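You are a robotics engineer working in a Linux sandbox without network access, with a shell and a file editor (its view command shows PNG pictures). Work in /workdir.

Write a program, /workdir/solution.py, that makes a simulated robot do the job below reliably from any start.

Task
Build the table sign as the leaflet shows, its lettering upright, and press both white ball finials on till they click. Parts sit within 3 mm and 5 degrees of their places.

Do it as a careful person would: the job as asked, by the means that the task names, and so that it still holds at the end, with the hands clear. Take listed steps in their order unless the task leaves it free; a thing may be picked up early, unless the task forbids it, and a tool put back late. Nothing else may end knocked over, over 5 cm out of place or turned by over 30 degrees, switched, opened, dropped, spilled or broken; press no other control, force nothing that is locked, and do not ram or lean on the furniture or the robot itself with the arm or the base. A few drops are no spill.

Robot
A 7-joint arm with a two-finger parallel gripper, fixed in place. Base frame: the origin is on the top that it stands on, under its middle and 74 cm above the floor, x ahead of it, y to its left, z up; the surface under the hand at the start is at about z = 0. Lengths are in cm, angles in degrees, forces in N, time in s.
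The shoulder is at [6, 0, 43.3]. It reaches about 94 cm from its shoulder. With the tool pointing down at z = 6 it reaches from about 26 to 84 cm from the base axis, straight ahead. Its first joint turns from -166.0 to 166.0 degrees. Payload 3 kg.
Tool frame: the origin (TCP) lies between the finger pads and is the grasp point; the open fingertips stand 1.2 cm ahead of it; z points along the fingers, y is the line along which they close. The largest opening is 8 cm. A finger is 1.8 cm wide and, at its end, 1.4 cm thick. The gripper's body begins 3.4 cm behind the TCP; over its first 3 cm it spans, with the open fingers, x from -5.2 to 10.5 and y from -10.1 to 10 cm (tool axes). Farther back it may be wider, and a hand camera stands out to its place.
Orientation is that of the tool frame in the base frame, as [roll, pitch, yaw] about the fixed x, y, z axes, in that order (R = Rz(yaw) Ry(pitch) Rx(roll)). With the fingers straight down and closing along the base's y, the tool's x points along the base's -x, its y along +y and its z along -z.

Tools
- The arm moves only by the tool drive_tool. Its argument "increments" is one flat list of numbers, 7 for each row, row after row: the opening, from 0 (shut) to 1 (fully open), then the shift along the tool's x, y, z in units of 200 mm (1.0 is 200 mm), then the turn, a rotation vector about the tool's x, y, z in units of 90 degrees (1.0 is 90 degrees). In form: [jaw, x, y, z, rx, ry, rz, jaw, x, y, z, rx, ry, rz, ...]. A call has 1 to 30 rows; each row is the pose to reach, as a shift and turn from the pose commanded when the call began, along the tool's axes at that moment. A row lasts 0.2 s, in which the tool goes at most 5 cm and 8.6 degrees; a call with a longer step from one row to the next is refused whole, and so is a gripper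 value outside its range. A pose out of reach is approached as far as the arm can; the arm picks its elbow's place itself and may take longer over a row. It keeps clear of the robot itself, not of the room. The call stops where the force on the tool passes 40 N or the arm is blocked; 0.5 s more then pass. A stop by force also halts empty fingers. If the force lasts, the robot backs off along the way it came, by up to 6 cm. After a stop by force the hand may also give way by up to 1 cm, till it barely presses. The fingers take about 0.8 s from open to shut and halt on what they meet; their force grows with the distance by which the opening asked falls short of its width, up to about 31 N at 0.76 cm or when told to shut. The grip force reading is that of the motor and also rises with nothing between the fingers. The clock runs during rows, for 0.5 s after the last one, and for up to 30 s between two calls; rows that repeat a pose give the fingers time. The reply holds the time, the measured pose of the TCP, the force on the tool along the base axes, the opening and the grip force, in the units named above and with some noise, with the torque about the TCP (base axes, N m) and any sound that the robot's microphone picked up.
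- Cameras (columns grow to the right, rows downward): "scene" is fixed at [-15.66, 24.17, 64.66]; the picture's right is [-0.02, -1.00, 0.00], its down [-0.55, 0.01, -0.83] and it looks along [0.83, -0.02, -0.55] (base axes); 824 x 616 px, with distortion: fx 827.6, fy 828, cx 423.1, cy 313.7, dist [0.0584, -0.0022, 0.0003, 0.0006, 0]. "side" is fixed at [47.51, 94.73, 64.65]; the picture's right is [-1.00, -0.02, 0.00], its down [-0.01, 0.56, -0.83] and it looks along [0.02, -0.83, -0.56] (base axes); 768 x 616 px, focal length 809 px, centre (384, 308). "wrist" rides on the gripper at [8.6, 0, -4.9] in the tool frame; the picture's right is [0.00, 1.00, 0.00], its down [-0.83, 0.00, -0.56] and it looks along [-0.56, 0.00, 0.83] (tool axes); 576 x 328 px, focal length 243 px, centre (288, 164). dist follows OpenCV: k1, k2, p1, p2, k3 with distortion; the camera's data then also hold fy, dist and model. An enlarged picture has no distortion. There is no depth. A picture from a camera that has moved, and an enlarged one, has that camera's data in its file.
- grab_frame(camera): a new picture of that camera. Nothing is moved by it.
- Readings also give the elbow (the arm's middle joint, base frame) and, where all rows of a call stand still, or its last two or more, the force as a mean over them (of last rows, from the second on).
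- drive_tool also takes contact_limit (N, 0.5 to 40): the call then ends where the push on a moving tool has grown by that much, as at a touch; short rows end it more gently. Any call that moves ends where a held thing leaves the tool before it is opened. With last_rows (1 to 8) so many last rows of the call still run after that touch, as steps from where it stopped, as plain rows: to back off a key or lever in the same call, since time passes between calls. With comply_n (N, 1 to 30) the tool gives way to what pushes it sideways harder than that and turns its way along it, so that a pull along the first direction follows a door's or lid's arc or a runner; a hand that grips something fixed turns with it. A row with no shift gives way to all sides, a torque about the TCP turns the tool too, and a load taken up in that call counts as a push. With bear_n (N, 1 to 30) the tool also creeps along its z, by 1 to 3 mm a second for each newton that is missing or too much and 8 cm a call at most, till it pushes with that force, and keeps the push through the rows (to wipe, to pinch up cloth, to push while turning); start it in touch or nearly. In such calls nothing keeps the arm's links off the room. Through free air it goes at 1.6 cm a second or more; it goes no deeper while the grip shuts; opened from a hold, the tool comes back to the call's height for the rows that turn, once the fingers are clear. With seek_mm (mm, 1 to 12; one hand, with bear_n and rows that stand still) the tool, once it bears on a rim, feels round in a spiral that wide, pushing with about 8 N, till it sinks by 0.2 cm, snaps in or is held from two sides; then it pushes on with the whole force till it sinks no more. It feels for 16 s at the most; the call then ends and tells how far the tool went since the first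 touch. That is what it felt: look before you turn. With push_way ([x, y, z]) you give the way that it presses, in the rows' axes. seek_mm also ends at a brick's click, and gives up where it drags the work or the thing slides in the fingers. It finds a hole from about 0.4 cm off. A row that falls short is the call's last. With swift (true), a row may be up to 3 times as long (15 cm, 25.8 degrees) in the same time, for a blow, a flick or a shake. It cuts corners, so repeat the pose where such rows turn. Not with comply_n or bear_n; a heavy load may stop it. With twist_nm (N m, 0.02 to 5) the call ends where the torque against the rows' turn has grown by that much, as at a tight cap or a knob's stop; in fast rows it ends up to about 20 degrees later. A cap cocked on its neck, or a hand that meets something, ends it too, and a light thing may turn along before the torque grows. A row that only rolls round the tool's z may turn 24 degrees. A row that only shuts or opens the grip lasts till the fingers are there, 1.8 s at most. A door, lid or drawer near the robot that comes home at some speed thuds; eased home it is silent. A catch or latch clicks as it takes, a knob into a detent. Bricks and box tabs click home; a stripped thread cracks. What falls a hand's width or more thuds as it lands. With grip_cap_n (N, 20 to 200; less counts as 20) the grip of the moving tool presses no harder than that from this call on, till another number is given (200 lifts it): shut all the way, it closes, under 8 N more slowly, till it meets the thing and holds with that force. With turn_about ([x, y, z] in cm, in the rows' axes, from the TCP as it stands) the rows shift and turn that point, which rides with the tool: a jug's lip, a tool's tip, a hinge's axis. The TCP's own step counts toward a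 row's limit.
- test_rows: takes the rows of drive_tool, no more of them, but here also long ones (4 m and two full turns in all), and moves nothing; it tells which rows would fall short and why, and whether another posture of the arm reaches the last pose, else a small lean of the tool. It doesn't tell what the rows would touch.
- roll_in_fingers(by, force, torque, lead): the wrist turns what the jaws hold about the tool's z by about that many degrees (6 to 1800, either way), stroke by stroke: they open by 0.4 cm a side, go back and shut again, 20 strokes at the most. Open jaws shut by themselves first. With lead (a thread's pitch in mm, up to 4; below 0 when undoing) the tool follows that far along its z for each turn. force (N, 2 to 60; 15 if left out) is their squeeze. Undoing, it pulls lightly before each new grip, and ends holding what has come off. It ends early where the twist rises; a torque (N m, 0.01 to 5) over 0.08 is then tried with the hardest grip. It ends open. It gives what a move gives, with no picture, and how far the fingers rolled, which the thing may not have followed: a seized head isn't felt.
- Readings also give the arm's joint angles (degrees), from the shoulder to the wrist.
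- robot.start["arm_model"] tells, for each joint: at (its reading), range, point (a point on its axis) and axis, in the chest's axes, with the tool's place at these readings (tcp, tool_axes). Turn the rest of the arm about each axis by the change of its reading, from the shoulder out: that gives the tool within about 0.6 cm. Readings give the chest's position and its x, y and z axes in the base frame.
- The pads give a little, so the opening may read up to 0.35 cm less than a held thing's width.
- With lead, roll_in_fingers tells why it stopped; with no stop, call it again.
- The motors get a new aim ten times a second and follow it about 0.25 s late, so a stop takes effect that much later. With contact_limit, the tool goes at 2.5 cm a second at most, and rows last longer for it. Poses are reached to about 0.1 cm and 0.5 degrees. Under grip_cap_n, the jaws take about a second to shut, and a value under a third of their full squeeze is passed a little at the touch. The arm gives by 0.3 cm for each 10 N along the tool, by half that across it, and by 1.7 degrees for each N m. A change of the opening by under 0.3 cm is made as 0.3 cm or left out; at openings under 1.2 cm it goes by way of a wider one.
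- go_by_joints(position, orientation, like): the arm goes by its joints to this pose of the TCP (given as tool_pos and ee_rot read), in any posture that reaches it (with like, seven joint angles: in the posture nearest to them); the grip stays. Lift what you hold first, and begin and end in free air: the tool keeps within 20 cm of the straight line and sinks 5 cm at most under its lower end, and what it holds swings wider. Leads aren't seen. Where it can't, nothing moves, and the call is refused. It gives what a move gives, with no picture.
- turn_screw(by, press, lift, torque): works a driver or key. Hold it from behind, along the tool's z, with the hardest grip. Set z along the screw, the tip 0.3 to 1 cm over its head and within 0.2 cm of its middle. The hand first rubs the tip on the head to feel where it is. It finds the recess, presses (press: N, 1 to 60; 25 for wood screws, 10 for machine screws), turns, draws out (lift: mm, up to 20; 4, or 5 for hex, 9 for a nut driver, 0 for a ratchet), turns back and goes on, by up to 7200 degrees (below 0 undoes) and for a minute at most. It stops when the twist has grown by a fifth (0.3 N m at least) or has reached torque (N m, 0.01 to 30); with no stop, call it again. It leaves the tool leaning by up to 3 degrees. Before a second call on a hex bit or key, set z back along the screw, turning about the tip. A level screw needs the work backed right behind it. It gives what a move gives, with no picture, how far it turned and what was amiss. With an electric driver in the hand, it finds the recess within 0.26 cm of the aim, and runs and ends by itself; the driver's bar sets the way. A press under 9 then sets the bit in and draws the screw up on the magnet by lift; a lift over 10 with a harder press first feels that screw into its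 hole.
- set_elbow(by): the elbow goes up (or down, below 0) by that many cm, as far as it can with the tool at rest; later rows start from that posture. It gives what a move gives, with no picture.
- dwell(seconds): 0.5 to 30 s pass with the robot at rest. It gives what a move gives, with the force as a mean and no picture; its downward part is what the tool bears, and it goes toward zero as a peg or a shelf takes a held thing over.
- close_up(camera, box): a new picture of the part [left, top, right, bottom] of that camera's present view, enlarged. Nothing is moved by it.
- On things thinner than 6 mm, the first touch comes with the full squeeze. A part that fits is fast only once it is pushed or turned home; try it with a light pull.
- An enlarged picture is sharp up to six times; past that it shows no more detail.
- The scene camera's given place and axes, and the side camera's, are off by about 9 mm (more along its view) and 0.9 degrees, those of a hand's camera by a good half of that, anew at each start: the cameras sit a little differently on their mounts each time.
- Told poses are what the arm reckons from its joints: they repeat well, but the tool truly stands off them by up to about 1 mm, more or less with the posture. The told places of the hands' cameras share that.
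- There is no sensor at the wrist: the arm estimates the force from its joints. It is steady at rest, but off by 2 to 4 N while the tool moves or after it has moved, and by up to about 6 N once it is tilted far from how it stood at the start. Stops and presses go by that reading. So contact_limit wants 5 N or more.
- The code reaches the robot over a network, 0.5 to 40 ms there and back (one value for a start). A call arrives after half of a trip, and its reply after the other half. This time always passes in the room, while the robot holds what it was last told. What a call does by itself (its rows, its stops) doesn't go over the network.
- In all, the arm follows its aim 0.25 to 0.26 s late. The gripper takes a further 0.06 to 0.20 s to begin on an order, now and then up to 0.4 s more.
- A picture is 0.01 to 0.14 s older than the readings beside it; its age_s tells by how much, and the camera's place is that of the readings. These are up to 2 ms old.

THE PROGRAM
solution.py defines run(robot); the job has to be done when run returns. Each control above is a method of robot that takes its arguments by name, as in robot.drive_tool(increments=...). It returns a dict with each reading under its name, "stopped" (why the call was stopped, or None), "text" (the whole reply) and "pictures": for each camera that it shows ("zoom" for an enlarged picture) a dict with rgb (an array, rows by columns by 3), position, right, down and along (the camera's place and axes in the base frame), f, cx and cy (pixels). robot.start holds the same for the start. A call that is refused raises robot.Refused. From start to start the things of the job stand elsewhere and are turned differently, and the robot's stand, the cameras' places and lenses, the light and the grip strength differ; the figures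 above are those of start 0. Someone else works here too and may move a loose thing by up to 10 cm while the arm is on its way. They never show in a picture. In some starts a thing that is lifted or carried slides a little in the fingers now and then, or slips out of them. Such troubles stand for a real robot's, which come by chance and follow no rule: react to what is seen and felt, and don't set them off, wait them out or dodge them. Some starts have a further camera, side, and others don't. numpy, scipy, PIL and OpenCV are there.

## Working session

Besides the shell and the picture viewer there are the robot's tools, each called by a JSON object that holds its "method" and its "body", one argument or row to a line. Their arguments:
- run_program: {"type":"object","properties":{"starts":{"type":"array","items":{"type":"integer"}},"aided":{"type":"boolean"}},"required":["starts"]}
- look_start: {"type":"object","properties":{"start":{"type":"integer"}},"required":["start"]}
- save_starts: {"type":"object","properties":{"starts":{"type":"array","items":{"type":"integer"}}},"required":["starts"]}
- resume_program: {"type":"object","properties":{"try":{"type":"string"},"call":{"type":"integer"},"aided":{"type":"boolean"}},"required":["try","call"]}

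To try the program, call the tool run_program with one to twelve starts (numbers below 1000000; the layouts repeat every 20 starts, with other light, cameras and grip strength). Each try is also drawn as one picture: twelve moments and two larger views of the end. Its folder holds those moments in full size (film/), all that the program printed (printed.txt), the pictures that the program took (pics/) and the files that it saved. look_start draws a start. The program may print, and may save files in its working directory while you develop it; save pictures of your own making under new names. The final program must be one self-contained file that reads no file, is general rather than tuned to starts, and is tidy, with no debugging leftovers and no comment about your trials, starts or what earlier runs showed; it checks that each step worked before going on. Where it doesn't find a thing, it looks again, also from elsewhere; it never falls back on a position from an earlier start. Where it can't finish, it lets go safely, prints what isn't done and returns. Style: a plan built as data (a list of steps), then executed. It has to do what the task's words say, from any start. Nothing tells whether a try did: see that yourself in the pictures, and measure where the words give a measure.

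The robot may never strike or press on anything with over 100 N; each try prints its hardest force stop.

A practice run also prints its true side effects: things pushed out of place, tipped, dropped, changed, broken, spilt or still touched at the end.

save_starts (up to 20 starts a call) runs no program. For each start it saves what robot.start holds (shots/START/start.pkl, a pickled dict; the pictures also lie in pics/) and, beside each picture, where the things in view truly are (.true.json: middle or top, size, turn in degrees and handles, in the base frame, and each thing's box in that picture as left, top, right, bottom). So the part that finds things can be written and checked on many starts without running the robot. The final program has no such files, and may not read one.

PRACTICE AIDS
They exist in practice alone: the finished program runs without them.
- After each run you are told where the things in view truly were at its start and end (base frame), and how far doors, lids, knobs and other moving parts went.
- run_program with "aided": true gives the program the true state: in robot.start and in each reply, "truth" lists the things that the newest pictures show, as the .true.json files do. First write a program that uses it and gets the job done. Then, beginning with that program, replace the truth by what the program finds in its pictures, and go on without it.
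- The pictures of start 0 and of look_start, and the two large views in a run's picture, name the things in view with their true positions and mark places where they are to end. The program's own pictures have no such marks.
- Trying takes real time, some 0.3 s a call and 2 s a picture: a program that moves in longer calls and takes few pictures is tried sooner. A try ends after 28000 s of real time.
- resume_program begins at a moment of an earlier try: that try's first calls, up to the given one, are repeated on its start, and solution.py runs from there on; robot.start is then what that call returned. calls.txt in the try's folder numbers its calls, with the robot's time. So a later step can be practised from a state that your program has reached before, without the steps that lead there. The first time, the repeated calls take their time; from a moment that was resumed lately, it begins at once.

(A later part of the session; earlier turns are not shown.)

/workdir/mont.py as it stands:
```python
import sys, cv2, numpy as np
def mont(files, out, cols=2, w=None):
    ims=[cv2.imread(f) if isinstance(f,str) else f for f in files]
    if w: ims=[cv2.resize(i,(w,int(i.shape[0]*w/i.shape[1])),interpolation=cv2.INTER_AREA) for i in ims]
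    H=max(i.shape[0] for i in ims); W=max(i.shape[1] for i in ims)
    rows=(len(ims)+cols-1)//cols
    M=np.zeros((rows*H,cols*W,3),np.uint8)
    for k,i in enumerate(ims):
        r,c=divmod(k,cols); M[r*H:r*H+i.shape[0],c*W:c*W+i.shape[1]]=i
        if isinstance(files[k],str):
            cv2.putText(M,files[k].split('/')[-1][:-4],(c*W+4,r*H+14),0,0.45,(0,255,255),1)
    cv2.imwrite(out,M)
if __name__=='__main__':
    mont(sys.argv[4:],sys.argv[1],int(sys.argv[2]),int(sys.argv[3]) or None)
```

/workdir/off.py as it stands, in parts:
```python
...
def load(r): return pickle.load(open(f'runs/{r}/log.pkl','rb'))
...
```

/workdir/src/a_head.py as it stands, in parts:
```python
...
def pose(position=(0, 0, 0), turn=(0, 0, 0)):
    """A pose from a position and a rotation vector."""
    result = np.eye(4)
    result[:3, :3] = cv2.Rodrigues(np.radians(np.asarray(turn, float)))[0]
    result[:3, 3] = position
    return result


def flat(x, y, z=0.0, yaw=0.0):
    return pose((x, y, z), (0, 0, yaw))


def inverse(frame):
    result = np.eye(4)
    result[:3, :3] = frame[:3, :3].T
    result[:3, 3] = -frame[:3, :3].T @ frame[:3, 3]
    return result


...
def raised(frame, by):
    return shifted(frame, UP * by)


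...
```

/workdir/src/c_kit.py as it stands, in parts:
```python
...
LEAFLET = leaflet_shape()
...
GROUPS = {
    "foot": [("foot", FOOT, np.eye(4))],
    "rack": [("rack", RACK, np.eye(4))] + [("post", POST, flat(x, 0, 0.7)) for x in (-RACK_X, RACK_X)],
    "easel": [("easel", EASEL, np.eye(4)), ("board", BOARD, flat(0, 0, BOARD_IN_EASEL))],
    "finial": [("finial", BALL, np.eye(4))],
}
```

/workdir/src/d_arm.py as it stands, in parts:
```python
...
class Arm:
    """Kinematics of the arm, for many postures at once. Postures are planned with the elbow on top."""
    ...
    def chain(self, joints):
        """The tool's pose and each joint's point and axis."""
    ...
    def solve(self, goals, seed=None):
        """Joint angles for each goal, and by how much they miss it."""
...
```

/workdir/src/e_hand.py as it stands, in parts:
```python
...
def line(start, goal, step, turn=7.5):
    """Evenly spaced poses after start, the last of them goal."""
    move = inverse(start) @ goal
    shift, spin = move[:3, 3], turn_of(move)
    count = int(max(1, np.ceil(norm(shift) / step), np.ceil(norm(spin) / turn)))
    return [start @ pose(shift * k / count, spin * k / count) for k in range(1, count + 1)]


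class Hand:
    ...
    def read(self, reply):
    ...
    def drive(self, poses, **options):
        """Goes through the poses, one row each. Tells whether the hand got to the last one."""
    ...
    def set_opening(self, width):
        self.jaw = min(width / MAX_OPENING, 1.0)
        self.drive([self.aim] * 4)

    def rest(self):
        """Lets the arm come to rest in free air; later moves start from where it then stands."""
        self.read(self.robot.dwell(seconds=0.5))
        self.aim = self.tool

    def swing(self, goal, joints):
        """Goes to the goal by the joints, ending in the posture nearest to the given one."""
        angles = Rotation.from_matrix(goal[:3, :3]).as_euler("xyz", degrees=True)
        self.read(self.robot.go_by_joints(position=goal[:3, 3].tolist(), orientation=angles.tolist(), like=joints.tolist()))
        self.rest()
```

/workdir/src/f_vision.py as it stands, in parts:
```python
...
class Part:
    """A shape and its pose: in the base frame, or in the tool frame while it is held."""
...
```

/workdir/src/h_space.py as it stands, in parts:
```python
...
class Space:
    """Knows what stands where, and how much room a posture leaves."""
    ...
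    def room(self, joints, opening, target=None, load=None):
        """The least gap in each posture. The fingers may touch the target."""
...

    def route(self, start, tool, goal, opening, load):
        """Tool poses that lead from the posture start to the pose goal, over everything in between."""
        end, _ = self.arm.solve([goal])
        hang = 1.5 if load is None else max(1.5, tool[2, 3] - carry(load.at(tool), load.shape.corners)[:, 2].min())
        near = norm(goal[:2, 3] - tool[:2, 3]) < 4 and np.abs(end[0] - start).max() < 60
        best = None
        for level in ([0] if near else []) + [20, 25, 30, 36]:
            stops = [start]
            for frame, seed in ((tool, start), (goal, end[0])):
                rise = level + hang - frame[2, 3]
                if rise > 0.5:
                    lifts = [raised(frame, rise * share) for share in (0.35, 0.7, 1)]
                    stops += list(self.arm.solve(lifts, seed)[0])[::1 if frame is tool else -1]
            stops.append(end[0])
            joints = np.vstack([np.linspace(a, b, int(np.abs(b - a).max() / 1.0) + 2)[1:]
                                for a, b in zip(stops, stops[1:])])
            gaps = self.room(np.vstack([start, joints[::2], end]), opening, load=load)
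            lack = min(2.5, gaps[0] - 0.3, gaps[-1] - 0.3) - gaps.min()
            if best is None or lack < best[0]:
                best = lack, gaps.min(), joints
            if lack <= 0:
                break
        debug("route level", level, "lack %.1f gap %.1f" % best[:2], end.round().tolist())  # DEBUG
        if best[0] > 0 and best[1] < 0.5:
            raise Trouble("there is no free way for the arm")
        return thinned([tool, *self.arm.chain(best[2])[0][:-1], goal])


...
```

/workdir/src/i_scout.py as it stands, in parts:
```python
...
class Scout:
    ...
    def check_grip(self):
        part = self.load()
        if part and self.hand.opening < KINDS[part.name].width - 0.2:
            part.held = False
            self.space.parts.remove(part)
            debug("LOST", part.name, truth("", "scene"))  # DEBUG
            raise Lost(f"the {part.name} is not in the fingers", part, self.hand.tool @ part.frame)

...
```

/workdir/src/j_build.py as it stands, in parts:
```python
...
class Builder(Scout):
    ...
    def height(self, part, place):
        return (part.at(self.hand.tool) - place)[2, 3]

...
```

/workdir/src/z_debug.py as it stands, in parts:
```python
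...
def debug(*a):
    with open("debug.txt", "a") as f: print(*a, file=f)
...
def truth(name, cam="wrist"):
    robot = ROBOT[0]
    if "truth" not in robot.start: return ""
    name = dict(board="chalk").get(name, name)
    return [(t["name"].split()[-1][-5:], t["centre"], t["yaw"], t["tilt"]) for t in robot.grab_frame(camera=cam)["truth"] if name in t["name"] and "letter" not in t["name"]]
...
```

```bash
cd /workdir && cat src/j_build.py src/z_debug.py dbg.sh off.py build.sh
```

```text
# ---------------------------------------------------------------- building

TILTS = (0, -10, 10, -20, 20, -30, 30)

Kind = namedtuple("Kind", "width opening grips host seats tip entry push")
"""How a part is handled: its width in the fingers and their opening round it; the tool's possible poses on it;
what takes it, and its places there; its leading point; how far above its place that meets the host; the last push."""


def finial_grip(yaw, tilt):
    lowest = 1.2 * np.cos(np.radians(tilt)) + 0.9 * abs(np.sin(np.radians(tilt)))
    return upright_tool((0, 0, lowest + 0.22), yaw, tilt)


KINDS = {
    "post": Kind(1.8, 4.2, [upright_tool((0, 0, 12.6), yaw, tilt) for yaw in range(0, 360, 90) for tilt in TILTS], "foot",
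                 [flat(SOCKET_X, 0, FOOT_TOP - TENON), flat(-SOCKET_X, 0, FOOT_TOP - TENON, 180)], (0, 0, 0), TENON, 12),
    "board": Kind(BOARD_THICKNESS, 2.5, [upright_tool((0, 0, 4.3), yaw, tilt) for yaw in (0, 180) for tilt in TILTS], "foot",
                  [flat(0, 0, FOOT_TOP + BOARD_REST, yaw) for yaw in (0, 180)], (0, 0, -2), 11.0, 8),
    "finial": Kind(2.2, 4.2, [finial_grip(yaw, tilt) for yaw in range(0, 360, 30) for tilt in TILTS], "post",
                   [flat(PEG_X, 0, POST_TOP, yaw) for yaw in range(0, 360, 30)], (0, 0, 0), 1.0, 30),
}


class Builder(Scout):
    """Picks the parts up and mounts them."""

    def places(self, name):
        """The free places for a kind of part: the host and the pose on it."""
        kind = KINDS[name]
        taken = [part.frame[:3, 3] for part in self.named(name) if part.mounted]
        return [(host, seat) for host in self.named(kind.host) for seat in kind.seats
                if all(norm((host.frame @ seat)[:3, 3] - point) > 3 for point in taken)]

    def place_costs(self, name, grips):
        """For each free place and each grip, what it costs to mount the part there."""
        kind, places = KINDS[name], self.places(name)
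        costs = []
        for host, group in itertools.groupby(places, key=lambda place: place[0]):
            tools = [host.frame @ seat @ grip for _, seat in group for grip in grips]
            costs.append(self.space.costs([[raised(tool, kind.entry + 3), tool] for tool in tools], kind.opening, host)[0])
        return places, np.concatenate(costs).reshape(len(places), -1)

    def best_grip(self, parts):
        """The part and the grip on it that suit both the picking and the mounting best."""
        name, kind = parts[0].name, KINDS[parts[0].name]
        later = self.place_costs(name, kind.grips)[1].min(0)
        ways = []
        for part in parts:
            tools = [part.frame @ grip for grip in kind.grips]
            eyes = [(raised(tool, 6) @ self.eyes.seat)[:3, 3] for tool in tools]
            costs = self.space.costs([[raised(tool, 6), tool] for tool in tools], kind.opening, part)[0]
            costs += 30 * self.space.hidden(eyes, carry(part.frame, part.shape.middle[None]), part)
            costs += np.array([180 - lean_of(tool) for tool in tools]) ** 2 / 120
            ways += zip(costs + later, itertools.repeat(part), kind.grips)
        cost, part, grip = min(ways, key=lambda way: way[0])
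        debug("best grip", name, round(cost, 1), show(grip))  # DEBUG
        if cost > 400:
            raise Trouble(f"the hand has no room to take and mount the {name}")
        return part, grip

    def see_loose(self, part):
        """Measures a part from just above it."""
        if part.name == "post":
            views = self.pictures(part, POST.corners, POST_HEAD)
            return self.measure([part], views, on_table(0.25, 1)) and not self.check_groove(part, views[1:])
        return self.measure([part], self.pictures(part), on_table(0.25, 1 if part.name == "board" else 0.01), 0.55)

    def see_held(self, part):
        """Measures how a part sits in the fingers."""
        self.check_grip()
        if part.name == "post":
            views, play = self.pictures(part, POST.solids[0], POST.solids[1], POST_HEAD, slack=0.5), (0.4, 0.03, 0.4, 0.2, 4, 0.3)
        elif part.name == "board":
            near = np.sign(carry(inverse(part.frame), self.eyes.seat[:3, 3])[0])
            views, play = self.pictures(part, *BOARD_EDGE * (near, 1, 1), slack=0.3), (0.4, 0.03, 0.4, 0.2, 4, 0.3)
        else:
            views, play = self.pictures(part, slack=0.3), (0.2, 0.03, 0.2, 0.2, 1, 0.01)
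        seen = self.measure([part], views, play)
        debug("TRUTH", truth(part.name))  # DEBUG
        if not seen:
            raise Trouble(f"the {part.name} does not sit in the fingers as expected")

    def pick(self, name):
        hand, kind = self.hand, KINDS[name]
        for _ in range(4):
            if name == "finial" and all(part.mounted for part in self.named(name)):
                self.find_finial()
            part, grip = self.best_grip([part for part in self.named(name) if not part.mounted])
            hand.set_opening(kind.opening)
            self.travel(raised(part.frame @ grip, 6))
            if self.see_loose(part):
                break
            debug("NOT SEEN", truth(name))  # DEBUG
            if name == "finial":
                self.space.parts.remove(part)
                self.find_finial(part.frame[:3, 3])
        else:
            raise Trouble(f"the {name} is not where it was seen")
        goal = part.frame @ grip
        hand.go(raised(goal, 4))
        if not hand.feel(goal):
            raise Trouble(f"the fingers met something on the way to the {name}")
        hand.rest()
        hand.go(goal)
        hand.set_opening(0)
        part.frame, part.held = inverse(hand.tool) @ part.frame, True
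        self.check_grip()
        hand.go(raised(hand.aim, 5), 1.0)
        hand.rest()
        self.see_held(part)

    def see_sign(self, spread):
        sign = self.sign()
        seen = self.measure(sign, self.pictures(sign[0]), spread)
        debug("TRUTH", truth("foot"))  # DEBUG
        return seen

    def bring(self, part):
        """Carries the held part to just above a free place, and returns that."""
        for _ in range(3):
            places, costs = self.place_costs(part.name, [inverse(part.frame)])
            if costs.min() > 400:
                raise Trouble(f"the hand has no room to mount the {part.name}")
            host, seat = places[costs.argmin()]
            place = host.frame @ seat
            self.travel(raised(place, 20 - carry(place, part.shape.corners)[:, 2].min()) @ inverse(part.frame))
            if self.see_sign(on_table(0.5, 1.5)):
                return host, seat
            self.find_sign()
        raise Trouble("the foot is not where it was seen")

    def lower(self, part, place, height, step, limit):
        """Lowers the held part without turning it, steering its leading point to the height above its place."""
        hand, tip = self.hand, KINDS[part.name].tip
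        hand.aim = hand.tool
        way = carry(raised(place, height), tip) - carry(part.at(hand.tool), tip)
        free = hand.feel(shifted(hand.aim, way), step, limit)
        self.check_grip()
        debug("lower to", height, "free", free, "left", np.round(carry(part.at(hand.tool), tip) - carry(place, tip), 2), np.round(turn_of(inverse(place) @ part.at(hand.tool)), 1))  # DEBUG
        return free

    def height(self, part, place):
        return (part.at(self.hand.tool) - place)[2, 3]

    def mount(self, part):
        hand, kind = self.hand, KINDS[part.name]
        host, seat = self.bring(part)
        for aside in ((0, 0), (0, 0), (0.07, 0), (-0.07, 0), (0, 0.07), (0, -0.07)):
            hand.go(raised(host.frame @ seat, kind.entry + 1.3) @ inverse(part.frame), 1.5)
            hand.rest()
            self.see_held(part)
            if not self.see_sign(on_table(0.2, 0.5)):
                raise Trouble("the foot is not where it was seen")
            if host.mounted and not self.measure([host], self.pictures(host, POST_HEAD, slack=0.4), on_table(0.15, 0.5)):
                raise Trouble("the peg is not seen")
            place = host.frame @ seat @ flat(*aside)
            hand.go(raised(place, kind.entry + 1.0) @ inverse(part.frame))
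            hand.rest()
            heights = [kind.entry + 0.6, kind.entry + 0.25, *np.arange(kind.entry - 0.5, 0.6, -1.5), -0.8]
            for height in heights:
                if not self.lower(part, place, height, 0.15 if abs(height - kind.entry) < 1 else 0.3, 8):
                    break
            if self.height(part, place) < 0.7:
                break
            hand.go(raised(hand.aim, 0.5))
        else:
            raise Trouble(f"the {part.name} does not go in")
        self.lower(part, place, self.height(part, place) - 1.5, 0.1, kind.push)
        self.check_grip()
        part.frame, part.held, part.mounted = host.frame @ seat, False, True
        hand.set_opening(kind.opening)
        hand.go(raised(hand.aim, 6), 1.5)
        hand.rest()
        self.measure([part], self.pictures(part), (0.2, 0.2, 0.05, 0.01, 0.01, 0.5))
        debug("TRUTH", truth(part.name))  # DEBUG

    def add(self, name):
        if not self.load():
            self.pick(name)
        self.mount(self.load())

    def clear(self):
        self.rise(36)


# ---------------------------------------------------------------- the plan

Step = namedtuple("Step", "goal action arguments")

PLAN = [
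    Step("find the parts", Builder.survey, ()),
    Step("stand the first post in the foot", Builder.add, ("post",)),
    Step("stand the second post in the foot", Builder.add, ("post",)),
    Step("slide the board down the grooves", Builder.add, ("board",)),
    Step("press the first finial on", Builder.add, ("finial",)),
    Step("press the second finial on", Builder.add, ("finial",)),
    Step("take the hand away", Builder.clear, ()),
]


def run(robot):
    start_debug(robot)  # DEBUG
    builder = Builder(robot)
    for step in PLAN:
        debug("=====", step.goal)  # DEBUG
        try:
            step.action(builder, *step.arguments)
        except Trouble as trouble:
            print("TROUBLE", step.goal, trouble.args[0])
            robot.dwell(seconds=2); debug("TROUBLE", trouble.args[0], truth("", "scene"))  # DEBUG
            break
    save_log()  # DEBUG
LOG = []
def debug(*a):
    with open("debug.txt", "a") as f: print(*a, file=f)
def logged(view):
    LOG.append(dict(picture=view.picture, camera=view.camera, tool=view.tool, frame=view.frame, opening=view.opening, tag=TAG[0]))
    return view
TAG = [""]
def save_log():
    import pickle
    pickle.dump(LOG, open("log.pkl", "wb"))
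ROBOT = []
def start_debug(robot):
    ROBOT.append(robot)
def truth(name, cam="wrist"):
    robot = ROBOT[0]
    if "truth" not in robot.start: return ""
    name = dict(board="chalk").get(name, name)
    return [(t["name"].split()[-1][-5:], t["centre"], t["yaw"], t["tilt"]) for t in robot.grab_frame(camera=cam)["truth"] if name in t["name"] and "letter" not in t["name"]]
def show(f): return np.round(f[:3, 3], 2).tolist(), np.round(turn_of(f), 1).tolist()
#!/bin/bash
grep -v '^   t.*\] $' runs/$1/debug.txt | grep -v '^route' | sed "s/the force on the tool changed by as much as was asked; the commanded pose now lies on the row's line, as far along as the tool got/contact/" | cut -c1-${2:-220}
import glob,pickle,os
_src=''.join(open(f).read() for f in ['src/z_debug.py']+sorted(glob.glob('src/[a-w]*_*.py')))
exec(compile(_src,'all','exec'))
def debug(*a): pass
from scipy.optimize import least_squares
from mont import mont
RUNS=['006_start5']+['007_start%d'%k for k in (0,2,3,8,9,10,11,18,27)]
def load(r): return pickle.load(open(f'runs/{r}/log.pkl','rb'))
def mk(l,mount=None,seat=None):
    fr=l['frame'] if mount is None or l['camera']!='wrist' else l['tool']@mount@seat
    v=View(l['picture'],fr,l['tool'],l['opening']); v.camera=l['camera']; return v
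def draw(view,parts,blockers=(),gain=1.5,im=None,col=(0,255,0)):
    if im is None: im=cv2.convertScaleAbs(view.rgb[...,::-1].copy(),alpha=gain)
    px=trace(parts,np.eye(4),np.zeros(3),view,blockers)[0]
    for u in px: im[int(u[1]),int(u[0])]=col; im[int(u[1]),int(u[0])-1]=col
    return im
np.set_printoptions(suppress=True,linewidth=200,precision=3)
#!/bin/bash
cd /workdir; cat src/z_debug.py $(LC_ALL=C ls src/[a-w]*_*.py) > solution.py; python3 -m py_compile solution.py && python3 -c "exec(open('solution.py').read())"
```

```bash
cd /workdir && ./dbg.sh 011_start3 260 | tail -70; ls runs/011_start3 runs/011_start3/film
```

```text
best grip board 8.4 ([0.0, 0.0, 4.3], [-0.0, -170.0, -0.0])
fit ['board']  q 0.81 [ 0.04 -0.03 -0.  ] [-0.  0. -0.] -> ([27.44, 31.94, 7.2], [0.0, 0.0, 90.0]) L33
fit ['board'] held q 0.92 [ 0.06 -0.02 -0.03] [ 0.2 -0.  -0. ] -> ([27.43, 31.88, 12.17], [-0.1, -0.1, 90.0]) L37
TRUTH [('board', [27.4, 32.0, 12.2], -90.0, 0)]
fit ['foot', 'post', 'post']  q 0.89 [-0.01 -0.05  0.  ] [ 0.  0. -0.] -> ([30.65, 64.39, 0.02], [0.0, -0.0, 93.2]) L38
TRUTH [('foot', [30.7, 64.5, 1.6], 93.0, 0)]
fit ['board'] held q 0.91 [-0.01  0.    0.02] [-0. -0. -0.] -> ([30.67, 64.37, 21.59], [-0.2, -0.2, 93.3]) L42
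TRUTH [('board', [30.6, 64.5, 21.6], -87.0, 0)]
fit ['foot', 'post', 'post']  q 0.87 [-0.    0.04 -0.  ] [0.  0.  0.1] -> ([30.65, 64.42, 0.02], [0.0, -0.0, 93.2]) L43
TRUTH [('foot', [30.7, 64.5, 1.6], 93.0, 0)]
lower to 11.6 free True left [-0.04 -0.   11.59] [0.2 0.1 0. ]
lower to 11.25 free True left [ 0.03  0.04 11.22] [ 0.2  0.1 -0.1]
lower to 10.5 free True left [3.000e-02 1.000e-02 1.054e+01] [0.2 0.1 0. ]
lower to 9.0 free True left [-0.02  0.02  9.  ] [0.2 0.1 0. ]
lower to 7.5 free True left [-0.06  0.02  7.45] [0.2 0.1 0. ]
lower to 6.0 free True left [ 0.03 -0.03  6.02] [0.2 0.1 0. ]
lower to 4.5 free True left [ 0.04 -0.03  4.5 ] [ 0.2  0.1 -0.1]
lower to 3.0 free True left [-0.04  0.07  3.04] [ 0.2  0.1 -0.1]
lower to 1.5 free True left [-0.02  0.01  1.51] [0.2 0.1 0. ]
   t 208.1 p [30.63, 64.51, 13.45] F [0.3, -0.4, 1.5] w 0.3 q [76, 53, -8, 81, 3, 56, -24] ["stopped in row 8: contact"]
lower to -0.8 free False left [-0.04  0.04 -0.06] [ 0.2  0.1 -0.1]
   t 209.5 p [30.66, 64.52, 13.45] F [0.0, -0.5, 0.8] w 0.3 q [76, 53, -8, 80, 3, 56, -24] ["stopped in row 5: contact"]
lower to -1.5617567291143732 free False left [-0.02  0.05 -0.06] [0.3 0.1 0. ]
fit ['board']  q 0.70 [0.01 0.04 0.  ] [-0.  0. -0.] -> ([30.66, 64.47, 9.22], [0.0, 0.0, 93.2]) L44
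TRUTH [('board', [30.6, 64.6, 9.2], -87.0, 0)]
===== press the first finial on
spot finial ([22.0, 47.73, 0.0], [0.0, 0.0, 0.0]) 0.8
fit ['finial']  q 0.98 [-0.   -0.23  0.  ] [-0. -0.  0.] -> ([22.0, 47.5, 0.0], [-0.0, -0.0, 0.0]) L46
best grip finial 5.0 ([0.0, 0.0, 1.56], [170.8, -45.8, 14.9])
fit ['finial']  q 0.76 [ 0.03 -0.02  0.01] [-0.  0. -0.] -> ([22.02, 47.49, 0.01], [-0.0, 0.0, 0.0]) L47
fit ['finial'] held q 0.87 [ 0.01 -0.   -0.06] [0. 0. 0.] -> ([22.0, 47.45, 5.06], [-0.0, -0.0, 0.0]) L48
TRUTH [('inial', [14.3, 40.9, 1.1], -5.0, 0), ('inial', [22.0, 47.5, 6.1], -109.0, 0)]
fit ['foot', 'post', 'post', 'board']  q 0.84 [-0.02 -0.01 -0.  ] [-0.   0.   0.2] -> ([30.63, 64.41, 0.02], [0.0, -0.0, 93.4]) L49
TRUTH [('foot', [30.7, 64.5, 1.6], 93.0, 0)]
fit ['finial'] held q 0.87 [ 0.02 -0.   -0.01] [-0. -0.  0.] -> ([31.0, 57.27, 17.3], [0.3, 0.2, -56.6]) L50
TRUTH [('inial', [14.3, 40.9, 1.1], -5.0, 0), ('inial', [31.0, 57.4, 18.3], -165.0, 1)]
fit ['foot', 'post', 'post', 'board']  q 0.89 [ 0.02  0.   -0.  ] [-0.  0.  0.] -> ([30.65, 64.41, 0.02], [0.0, 0.0, 93.4]) L51
TRUTH [('foot', [30.7, 64.5, 1.6], 93.0, 0)]
fit ['post']  q 0.88 [-0.    0.01 -0.  ] [ 0.  -0.   0.3] -> ([31.01, 57.78, 1.33], [0.0, 0.0, -86.1]) L52
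lower to 1.6 free True left [-0.01 -0.02  1.56] [-0.1 -0.2  0. ]
lower to 1.25 free True left [0.1  0.01 1.33] [-0.1 -0.2  0. ]
   t 260.1 p [31.14, 57.31, 16.61] F [-0.4, 0.5, 1.5] w 2.17 q [79, 40, -12, 102, 4, 48, -29] ["stopped in row 7: contact"]
lower to -0.8 free False left [0.1  0.03 0.25] [-0.1 -0.1  0. ]
   t 263.9 p [31.11, 57.47, 16.23] F [-0.7, -2.0, 21.1] w 2.17 q [78, 40, -12, 102, 5, 48, -29] ['heard: snap']
lower to -1.2517415623498849 free True left [ 0.07  0.21 -0.13] [ 0.1  0.4 -0. ]
fit ['finial']  q 0.67 [-0.    0.04  0.08] [-0. -0. -0.] -> ([31.04, 57.32, 15.01], [0.0, 0.0, -56.1]) L53
TRUTH [('inial', [14.3, 40.9, 1.1], -5.0, 0), ('inial', [31.1, 57.4, 16.1], -162.0, 0)]
===== press the second finial on
spot finial ([14.0, 40.98, 0.0], [0.0, 0.0, 0.0]) 0.79
fit ['finial']  q 0.87 [ 0.23 -0.09  0.  ] [ 0. -0. -0.] -> ([14.23, 40.89, 0.0], [0.0, -0.0, -0.0]) L55
best grip finial 3.9 ([0.0, 0.0, 1.56], [170.8, 45.8, -14.9])
fit ['finial']  q 0.81 [ 0.04 -0.08  0.01] [ 0. -0. -0.] -> ([14.27, 40.81, 0.01], [0.0, -0.0, -0.0]) L56
fit ['finial'] held q 0.88 [ 0.13 -0.03 -0.03] [ 0.  -0.3  0. ] -> ([14.31, 40.81, 5.04], [-0.1, 0.2, -0.0]) L57
TRUTH [('inial', [14.2, 40.9, 6.1], -5.0, 0), ('inial', [31.1, 57.4, 16.1], -162.0, 0)]
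fit ['foot', 'post', 'post', 'board', 'finial']  q 0.76 [-0.03  0.06 -0.  ] [-0.  -0.  -0.8] -> ([30.61, 64.47, 0.01], [0.0, 0.0, 92.6]) L58
TRUTH [('foot', [30.7, 64.5, 1.6], 93.0, 0)]
fit ['finial'] held q 0.87 [ 0.03 -0.01 -0.03] [ 0.  -0.3  0. ] -> ([30.33, 71.64, 17.3], [0.1, 0.5, -117.4]) L59
TRUTH [('inial', [30.3, 71.8, 18.3], -123.0, 0), ('inial', [31.1, 57.4, 16.1], -162.0, 0)]
fit ['foot', 'post', 'post', 'board', 'finial']  q 0.77 [-0.02  0.01 -0.  ] [-0.  -0.   0.1] -> ([30.6, 64.49, 0.01], [-0.0, 0.0, 92.7]) L60
TRUTH [('foot', [30.7, 64.5, 1.6], 93.0, 0)]
fit ['post']  q 0.93 [ 0.01 -0.02 -0.01] [-0.   0.  -0.3] -> ([30.26, 71.11, 1.34], [-0.0, 0.0, 92.3]) L61
lower to 1.6 free True left [ 0.01 -0.1   1.6 ] [ 0.1 -0.1 -0.2]
lower to 1.25 free True left [-0.    0.03  1.25] [ 0.1 -0.1 -0.1]
   t 315.8 p [30.26, 71.78, 16.67] F [0.7, 0.5, 1.9] w 2.2 q [94, 59, -31, 78, 42, 46, -42] ["stopped in row 7: contact"]
lower to -0.8 free False left [0.03 0.09 0.23] [ 0.1 -0.1 -0.1]
   t 319.5 p [30.23, 71.88, 16.28] F [1.2, 0.1, 20.4] w 2.2 q [94, 59, -31, 78, 42, 45, -43] ['heard: snap']
lower to -1.2703390494504987 free True left [ 0.    0.21 -0.16] [-0.1  0.6 -0.1]
fit ['finial']  q 0.83 [0.   0.04 0.11] [-0.  0.  0.] -> ([30.25, 71.65, 15.05], [-0.0, -0.0, -117.6]) L62
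TRUTH [('inial', [30.3, 71.7, 16.1], -129.0, 0), ('inial', [31.1, 57.4, 16.1], -162.0, 0)]
===== take the hand away
runs/011_start3:
calls.txt
debug.txt
film
film.png
log.pkl
pics
printed.txt
solution.py

runs/011_start3/film:
00_0s.png
01_13s.png
02_30s.png
03_76s.png
04_94s.png
05_113s.png
06_137s.png
07_161s.png
08_194s.png
09_243s.png
10_287s.png
11_327s.png
```

```bash
cd /workdir && cat runs/011_start0/debug.txt | cut -c1-260; echo; cat runs/011_start15/debug.txt | cut -c1-260 | tail -30
```

```text
   t 0.0 p [53.35, -6.07, 34.32] F [0.0, 0.0, 0.0] w 7.99 q [27, -6, -34, 139, -5, 46, -4] 
===== find the parts
spot foot ([50.41, 26.81, 0.0], [0.0, 0.0, 104.0]) 0.8
   t 3.2 p [53.33, -6.08, 42.03] F [0.0, 0.8, -0.5] w 7.99 q [26, -13, -32, 133, -8, 59, -1] 
   t 4.2 p [53.36, -6.1, 41.98] F [-0.6, 0.8, -0.6] w 7.99 q [26, -13, -32, 133, -8, 59, -1] 
   t 6.0 p [38.51, 19.68, 42.02] F [0.3, 0.2, -0.7] w 7.99 q [32, -23, 0, 142, 0, 70, 0] 
   t 7.0 p [38.54, 19.66, 42.02] F [0.3, 0.2, -0.6] w 7.99 q [32, -23, 0, 142, 0, 70, 0] 
route level 0 lack -0.3 gap 2.1 [[31.0, -23.0, 0.0, 142.0, 0.0, 71.0, 0.0]]
   t 8.2 p [38.55, 19.66, 42.01] F [0.2, 0.2, -0.7] w 7.99 q [32, -22, 0, 142, 0, 71, 0] 
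   t 9.2 p [38.55, 19.66, 42.01] F [0.1, 0.1, -0.6] w 7.99 q [32, -22, 0, 142, 0, 71, 0] 
   t 9.9 p [38.56, 19.67, 42.03] F [0.1, 0.8, -0.8] w 7.99 q [32, -23, 0, 142, 0, 70, 0] 
   t 10.9 p [38.54, 19.66, 42.01] F [0.0, 0.9, -0.8] w 7.99 q [32, -23, 0, 142, 0, 70, 0] 
   t 12.2 p [38.54, 19.66, 42.01] F [0.1, 0.9, -0.7] w 7.99 q [32, -23, 0, 142, 0, 70, 0] 
mount q 0.9907593449193203
spot foot ([52.41, 25.61, 0.0], [0.0, 0.0, 104.0]) 0.79
fit ['foot']  q 0.99 [-0.09  0.08  0.01] [ 0.  -0.   0.5] -> ([52.32, 25.69, 0.01], [-0.0, -0.0, 104.5]) L6
spot rack ([71.61, 38.01, 0.0], [0.0, 0.0, 135.0]) 0.68
fit ['rack', 'post', 'post']  q 0.77 [-0.07  0.07 -0.  ] [-0. -0.  0.] -> ([71.54, 38.08, -0.0], [-0.0, 0.0, 135.0]) L7
fit ['post']  q 0.73 [ 0.01  0.02 -0.  ] [-0.  -0.   0.1] -> ([73.82, 35.84, 0.69], [-0.0, 0.0, 135.1]) L7
fit ['post']  q 0.84 [ 0.01  0.02 -0.  ] [-0.  -0.   0.1] -> ([73.82, 35.84, 0.69], [-0.0, -0.0, -44.9]) L7
fit ['post']  q 0.76 [ 0.03  0.01 -0.  ] [-0.  -0.  -0.3] -> ([69.3, 40.35, 0.69], [-0.0, 0.0, 134.7]) L7
fit ['post']  q 0.89 [ 0.03  0.02 -0.  ] [-0.  -0.  -0.2] -> ([69.31, 40.36, 0.69], [-0.0, -0.0, -45.2]) L7
spot easel ([52.81, 6.41, 0.0], [0.0, 0.0, 45.0]) 0.66
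fit ['easel', 'board']  q 0.85 [-0.12  0.29  0.  ] [-0.   0.  -0.1] -> ([52.69, 6.7, 0.0], [-0.0, 0.0, 44.9]) L8
route level 20 lack -9.1 gap 11.6 [[4.0, -23.0, 0.0, 142.0, -2.0, 70.0, -12.0]]
   t 26.8 p [44.02, 2.09, 41.96] F [1.8, 1.2, -0.3] w 7.99 q [18, -23, -13, 142, -7, 71, -8] 
   t 27.8 p [44.02, 2.08, 41.96] F [1.8, 1.2, -0.3] w 7.99 q [18, -23, -13, 142, -7, 71, -8] 
   t 28.5 p [44.01, 2.09, 42.07] F [0.0, 0.0, 0.8] w 7.99 q [18, -24, -13, 142, -7, 70, -7] 
   t 29.5 p [44.0, 2.09, 42.06] F [0.0, 0.0, 0.8] w 7.99 q [18, -24, -13, 142, -7, 70, -7] 
route level 20 lack -1.6 gap 4.1 [[58.0, -23.0, 0.0, 142.0, 2.0, 70.0, 12.0]]
   t 32.7 p [25.5, 32.59, 41.99] F [-1.2, 0.8, -1.5] w 7.99 q [44, -24, 14, 142, 8, 71, 7] 
   t 33.7 p [25.51, 32.58, 42.04] F [-0.6, -0.2, -0.2] w 7.99 q [44, -24, 13, 142, 8, 71, 7] 
   t 34.4 p [25.49, 32.62, 41.98] F [-0.2, 0.8, 0.7] w 7.99 q [44, -24, 14, 142, 8, 71, 7] 
   t 35.4 p [25.49, 32.61, 41.97] F [-0.1, 0.9, 0.7] w 7.99 q [44, -24, 14, 142, 8, 71, 7] 
fit ['leaflet']  q 0.96 [-0.11 -0.39  0.01] [ 0.  -0.   0.2] -> ([77.8, 8.52, 0.01], [0.0, 0.0, -131.8]) L10
fit ['leaflet']  q 0.24 [-0.35  0.29 -0.  ] [-0. -0. -0.] -> ([46.06, 48.4, -0.0], [0.0, -0.0, -135.0]) L10
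fit ['leaflet']  q 0.52 [0.23 0.01 0.  ] [-0.  0. -0.] -> ([85.14, 16.62, 0.0], [-0.0, 0.0, -132.0]) L10
fit ['leaflet']  q 0.15 [ 0.63 -0.26  0.  ] [-0.   0.   0.7] -> ([82.04, 12.15, 0.0], [-0.0, -0.0, -134.3]) L10
===== stand the first post in the foot
best grip post 2.3 ([0.0, 0.0, 12.6], [0.0, 180.0, 0.0])
   t 64.8 p [25.49, 32.61, 41.97] F [-0.1, 1.0, 0.7] w 4.22 q [44, -24, 14, 142, 8, 71, 7] 
route level 36 lack 4.3 gap -1.8 [[33.0, 53.0, 0.0, 73.0, -0.0, 54.0, 78.0]]
TROUBLE there is no free way for the arm [('foot', [52.2, 25.7, 1.6], 105.0, 0), ('post', [69.2, 40.4, 8.0], -45.0, 0), ('post', [73.7, 35.9, 8.0], -45.0, 0), ('board', [52.7, 6.7, 7.2], -135.0, 0), ('inial', [39.9, 17.5, 1.1], 147.0, 0), ('inial', [67.5, 28.8

   t 34.6 p [29.08, 30.18, 42.08] F [-0.3, 0.6, 0.3] w 7.99 q [67, -23, -12, 142, -7, 71, -7] 
route level 20 lack -2.1 gap 4.6 [[108.0, -23.0, 0.0, 142.0, 2.0, 70.0, 12.0]]
   t 37.9 p [-6.14, 35.88, 42.01] F [0.1, 1.1, -0.2] w 7.99 q [92, -24, 14, 142, 8, 71, 7] 
   t 38.9 p [-6.09, 35.9, 42.0] F [0.1, 1.1, -0.2] w 7.99 q [92, -24, 14, 142, 8, 71, 7] 
   t 39.6 p [-6.03, 36.03, 41.98] F [-0.2, 0.8, -0.4] w 7.99 q [92, -24, 14, 142, 8, 70, 7] 
   t 40.7 p [-6.05, 36.03, 42.03] F [-0.2, 0.8, -0.3] w 7.99 q [92, -24, 14, 142, 8, 71, 7] 
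fit ['leaflet']  q 0.97 [-0.08  0.38  0.  ] [ 0.  -0.   1.1] -> ([47.0, 50.58, 0.0], [0.0, 0.0, -97.9]) L10
fit ['leaflet']  q 0.28 [-0.7  0.9 -0. ] [-0.  -0.  -0.1] -> ([-6.82, 72.1, -0.0], [0.0, -0.0, -90.1]) L10
fit ['leaflet']  q 0.19 [ 0.35 -0.19 -0.  ] [ 0.  -0.  -0.2] -> ([46.03, 42.31, -0.0], [0.0, -0.0, -99.2]) L10
fit ['leaflet']  q 1.00 [-0.52 -4.11 -0.  ] [ 0.  -0.   1.2] -> ([47.26, 50.98, -0.0], [0.0, 0.0, -97.8]) L10
===== stand the first post in the foot
best grip post 2.8 ([0.0, 0.0, 12.6], [0.0, 180.0, 0.0])
   t 68.4 p [-6.05, 36.03, 42.03] F [-0.1, 0.8, -0.2] w 4.21 q [92, -24, 14, 142, 8, 71, 7] 
route level 20 lack -0.6 gap 3.1 [[76.0, 35.0, 0.0, 105.0, 0.0, 40.0, 76.0]]
   t 72.5 p [21.59, 62.74, 19.33] F [-0.8, 0.8, 1.0] w 4.21 q [78, 35, -2, 105, 2, 40, 74] 
   t 73.5 p [21.58, 62.74, 19.34] F [-0.8, 0.7, 0.9] w 4.21 q [78, 35, -2, 105, 2, 40, 74] 
   t 74.2 p [21.73, 62.6, 19.34] F [-1.3, 0.2, 0.2] w 4.21 q [78, 35, -2, 105, 2, 40, 75] 
   t 75.3 p [21.73, 62.6, 19.33] F [-1.3, 0.2, 0.2] w 4.21 q [78, 35, -2, 105, 2, 40, 75] 
fit ['post']  q 0.90 [ 0.01 -0.08 -0.  ] [ 0.  0. -0.] -> ([21.66, 62.55, 0.69], [0.0, 0.0, 0.0]) L12
fit ['post']  q 0.91 [ 0. -0. -0.] [0. 0. 0.] -> ([21.67, 62.55, 0.69], [0.0, 0.0, 0.1]) L12
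fit ['post']  q 0.70 [-0.02  0.   -0.01] [ 0. -0. -0.] -> ([21.65, 62.55, 0.69], [-0.0, 0.0, -180.0]) L12
   t 77.8 p [21.61, 62.56, 17.33] F [0.1, -0.7, 0.3] w 4.21 q [78, 37, -2, 105, 2, 38, 75] 
   t 79.9 p [21.61, 62.55, 13.28] F [-0.3, 0.2, 0.4] w 4.21 q [78, 42, -2, 104, 2, 34, 75] 
   t 81.0 p [21.6, 62.54, 13.28] F [-0.2, 0.1, 0.4] w 4.21 q [78, 42, -2, 104, 2, 34, 75] 
   t 81.7 p [21.7, 62.6, 13.28] F [-0.3, 0.3, 0.5] w 4.21 q [78, 42, -2, 104, 2, 34, 75] 
   t 83.5 p [21.69, 62.5, 13.27] F [-0.1, 0.4, 0.7] w 1.78 q [78, 42, -2, 104, 2, 35, 75] 
   t 84.6 p [21.69, 62.56, 17.11] F [-0.7, -1.0, -0.4] w 0.46 q [78, 38, -2, 105, 2, 38, 75] ['stopped in row 4: the held thing left the tool; the commanded pose is now the measured one']
   t 85.7 p [21.7, 62.57, 17.09] F [-0.7, -1.0, -0.5] w 0.46 q [78, 38, -2, 105, 2, 38, 75] 
LOST post [('foot', [14.0, 46.7, 1.6], 175.0, 0), ('post', [15.3, 62.5, 8.0], 0.0, 0), ('post', [21.7, 62.5, 9.2], 0.0, 0), ('board', [27.5, 27.0, 7.2], -90.0, 0), ('inial', [29.1, 47.8, 1.1], 19.0, 0), ('inial', [-0.6, 45.0, 1.1], -21.0, 0), ('aflet', [47.0, 
TROUBLE the post is not in the fingers [('foot', [14.0, 46.7, 1.6], 175.0, 0), ('post', [15.3, 62.5, 8.0], 0.0, 0), ('post', [21.7, 62.5, 9.2], 0.0, 0), ('board', [27.5, 27.0, 7.2], -90.0, 0), ('inial', [29.1, 47.8, 1.1], 19.0, 0), ('inial', [-0.6, 45.0, 1.1],
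```

```bash
cd /workdir && cat runs/011_start15/printed.txt; tail -5 runs/011_start15/calls.txt | cut -c1-400; cat runs/011_start14/debug.txt | cut -c1-200; cat runs/011_start14/printed.txt | tail -12; python3 - <<'E'
exec(open('off.py').read())
import pickle
st=pickle.load(open('shots/0/start.pkl','rb'))
arm=Arm(st); sp=Space(arm)
sp.sites=[np.array(s) for s in [(53.35,-6.07),(35,17),(40,2),(23,29),(52.4,25.6),(71.6,38),(52.8,6.4)]]
for name,fr in (('foot',flat(52.32,25.69,0,104.5)),('rack',flat(71.54,38.08,0,135)),('easel',flat(52.69,6.7,0,45))):
    sp.parts+=[Part(l,s,fr@p) for l,s,p in GROUPS[name]]
sp.parts.append(Part('leaflet',LEAFLET,flat(77.8,8.52,0,-131.8)))
start=np.array([44,-24,14,142,8,71,7.])
tool=arm.chain(start[None])[0][0]
for px in ((73.82,35.84),(69.3,40.35)):
  goal=flat(*px,0.69+6,-45)@pose((0,0,12.6),(0,180,0))
  end,_=arm.solve([goal]); print(end)
  print(sp.room(end,4.2), sp.room(start[None],4.2))
  js=np.linspace(start,end[0],15); print(sp.room(js,4.2)); print(arm.chain(js)[0][:,:3,3].round())
E
```

```text
TROUBLE stand the first post in the foot the post is not in the fingers
40 84.6 s drive_tool
41 85.7 s dwell
42 85.7 s grab_frame
43 88.3 s dwell
44 88.3 s grab_frame
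   t 0.0 p [-24.34, 50.39, 35.69] F [0.0, 0.0, 0.0] w 8.0 q [11, -50, 95, 111, 53, 73, 88] 
===== find the parts
spot foot ([14.79, 42.79, 0.0], [0.0, 0.0, 20.0]) 0.7
   t 3.3 p [-24.44, 50.34, 42.03] F [0.1, 2.1, 0.0] w 8.0 q [13, -50, 88, 107, 51, 81, 88] 
   t 4.4 p [-24.41, 50.35, 41.99] F [0.6, 1.7, 0.0] w 8.0 q [13, -50, 88, 107, 51, 81, 88] 
  File "solution.py", line 896, in unfold
    self.hand.swing(goal, joints)
    ~~~~~~~~~~~~~~~^^^^^^^^^^^^^^
  File "solution.py", line 428, in swing
    self.read(self.robot.go_by_joints(position=goal[:3, 3].tolist(), orientation=angles.tolist(), like=joints.tolist()))
              ~~~~~~~~~~~~~~~~~~~~~~~^^^^^^^^^^^^^^^^^^^^^^^^^^^^^^^^^^^^^^^^^^^^^^^^^^^^^^^^^^^^^^^^^^^^^^^^^^^^^^^^^^
           ~~~~~~~~~~~~^^
Refused: it found no way there; nothing moved
[[27.854 57.142  0.    65.101 -0.002 57.753 72.851]]
[3.114] [3.561]
[ 3.561  1.73   0.181 -0.976 -1.706 -1.987 -1.902 -1.497 -0.641  0.645  2.333  4.36   6.289  6.93   3.114]
[[25. 33. 42.]
 [28. 35. 43.]
 [31. 37. 43.]
 [35. 39. 43.]
 [39. 40. 42.]
 [42. 41. 41.]
 [46. 42. 40.]
 [50. 43. 38.]
 [54. 43. 36.]
 [58. 42. 34.]
 [62. 41. 31.]
 [65. 40. 28.]
 [68. 39. 26.]
 [71. 38. 22.]
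 [74. 36. 19.]]
[[32.515 53.149  0.    72.45  -0.002 54.397 77.512]]
[3.122] [3.561]
[ 3.561  1.725  0.122 -1.157 -2.078 -2.629 -2.869 -2.86  -2.461 -1.682 -0.545  0.921  2.664  3.735  3.122]
[[25. 33. 42.]
 [28. 35. 43.]
 [31. 37. 43.]
 [34. 39. 42.]
 [37. 40. 41.]
 [41. 42. 40.]
 [44. 43. 39.]
 [48. 43. 37.]
 [51. 44. 35.]
 [55. 44. 33.]
 [58. 44. 31.]
 [61. 43. 28.]
 [64. 42. 25.]
 [67. 42. 22.]
 [69. 40. 19.]]
```

View /workdir/runs/011_start3/film.png

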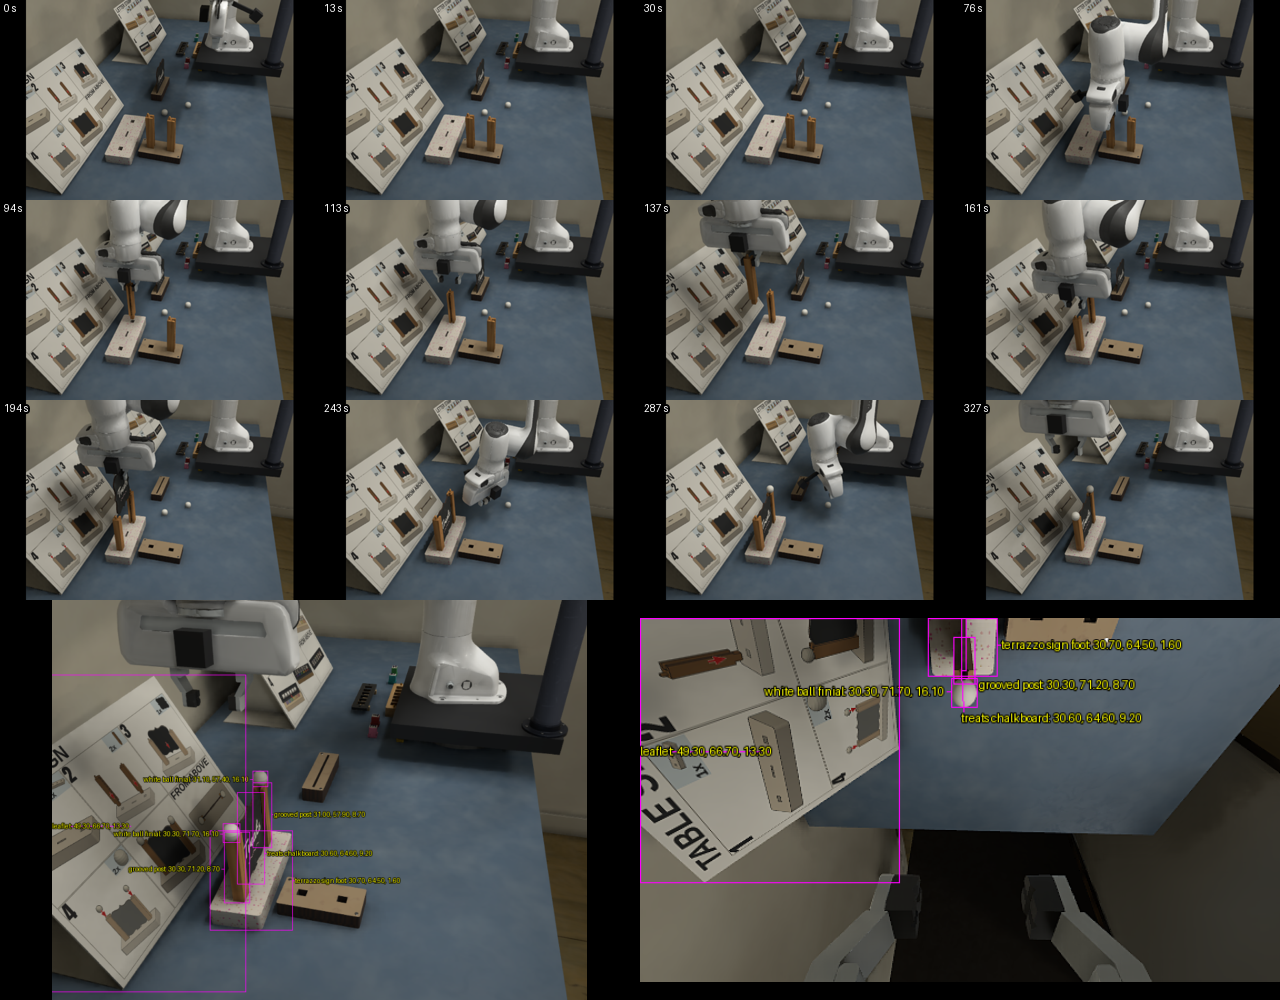

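```bash
cd /workdir && python3 - <<'E'
import re
def sub(f,a,b):
    s=open(f).read(); assert s.count(a)==1,(f,a,s.count(a)); open(f,'w').write(s.replace(a,b))
sub('src/h_space.py','''        for level in ([0] if near else []) + [20, 25, 30, 36]:
            stops = [start]
            for frame, seed in ((tool, start), (goal, end[0])):
                rise = level + hang - frame[2, 3]
                if rise > 0.5:
                    lifts = [raised(frame, rise * share) for share in (0.35, 0.7, 1)]
                    stops += list(self.arm.solve(lifts, seed)[0])[::1 if frame is tool else -1]
            stops.append(end[0])
''','''        for level, straight in itertools.product(([0] if near else []) + [20, 25, 30, 36], (False, True)):
            out, back = self.ascent(start, tool, level + hang), self.ascent(end[0], goal, level + hang)
            stops = out + (self.chord(out[-1], back[-1]) if straight else []) + back[::-1]
''')
sub('src/h_space.py','''    def route(self,''','''    def ascent(self, joints, tool, height):
        """Postures that take the tool straight up to the height."""
        rise = height - tool[2, 3]
        lifts = [raised(tool, rise * share) for share in (0.35, 0.7, 1)]
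        return [joints, *(self.arm.solve(lifts, joints)[0] if rise > 0.5 else ())]

    def chord(self, one, two):
        """Postures between two others that keep the tool on a straight line."""
        joints = np.linspace(one, two, 5)
        tools = self.arm.chain(joints)[0]
        tools[:, :3, 3] = np.linspace(tools[0, :3, 3], tools[-1, :3, 3], 5)
        return list(self.arm.solve(tools, joints)[0][1:-1])

    def route(self,''')
sub('src/e_hand.py','''        self.read(self.robot.go_by_joints(position=goal[:3, 3].tolist(), orientation=angles.tolist(), like=joints.tolist()))
        self.rest()
''','''        try:
            self.read(self.robot.go_by_joints(position=goal[:3, 3].tolist(), orientation=angles.tolist(), like=joints.tolist()))
        except self.robot.Refused:
            return False
        self.rest()
        return True
''')
sub('src/i_scout.py','''        self.hand.swing(goal, joints)
''','''        if not self.hand.swing(goal, joints):
            self.hand.drive(self.space.route(self.hand.joints, self.hand.aim, goal, self.hand.opening, self.load()))
            self.hand.rest()
            self.hand.swing(goal, joints)
''')
sub('src/i_scout.py','''            part.held = False
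            self.space.parts.remove(part)
''','''            part.held, part.frame = False, part.home
''')
sub('src/j_build.py','''        part.frame, part.held = inverse(hand.tool) @ part.frame, True
''','''        part.home, part.frame, part.held = part.frame, inverse(hand.tool) @ part.frame, True
''')
sub('src/j_build.py','''        try:
            step.action(builder, *step.arguments)
        except Trouble as trouble:
            print("TROUBLE", step.goal, trouble.args[0])
            robot.dwell(seconds=2); debug("TROUBLE", trouble.args[0], truth("", "scene"))  # DEBUG
            break
''','''        for attempt in range(3):
          try:
            step.action(builder, *step.arguments)
            break
          except Trouble as trouble:
            print("TROUBLE", step.goal, trouble.args[0])
            robot.dwell(seconds=2); debug("TROUBLE", trouble.args[0], truth("", "scene"), truth("", "wrist"))  # DEBUG
            if not builder.load():
                builder.hand.set_opening(4.2)
                builder.rise(25)
                debug("AFTER", truth("", "scene"), truth("", "wrist"))
        else:
            break
''')
E
./build.sh
```

```text
(no output)
```

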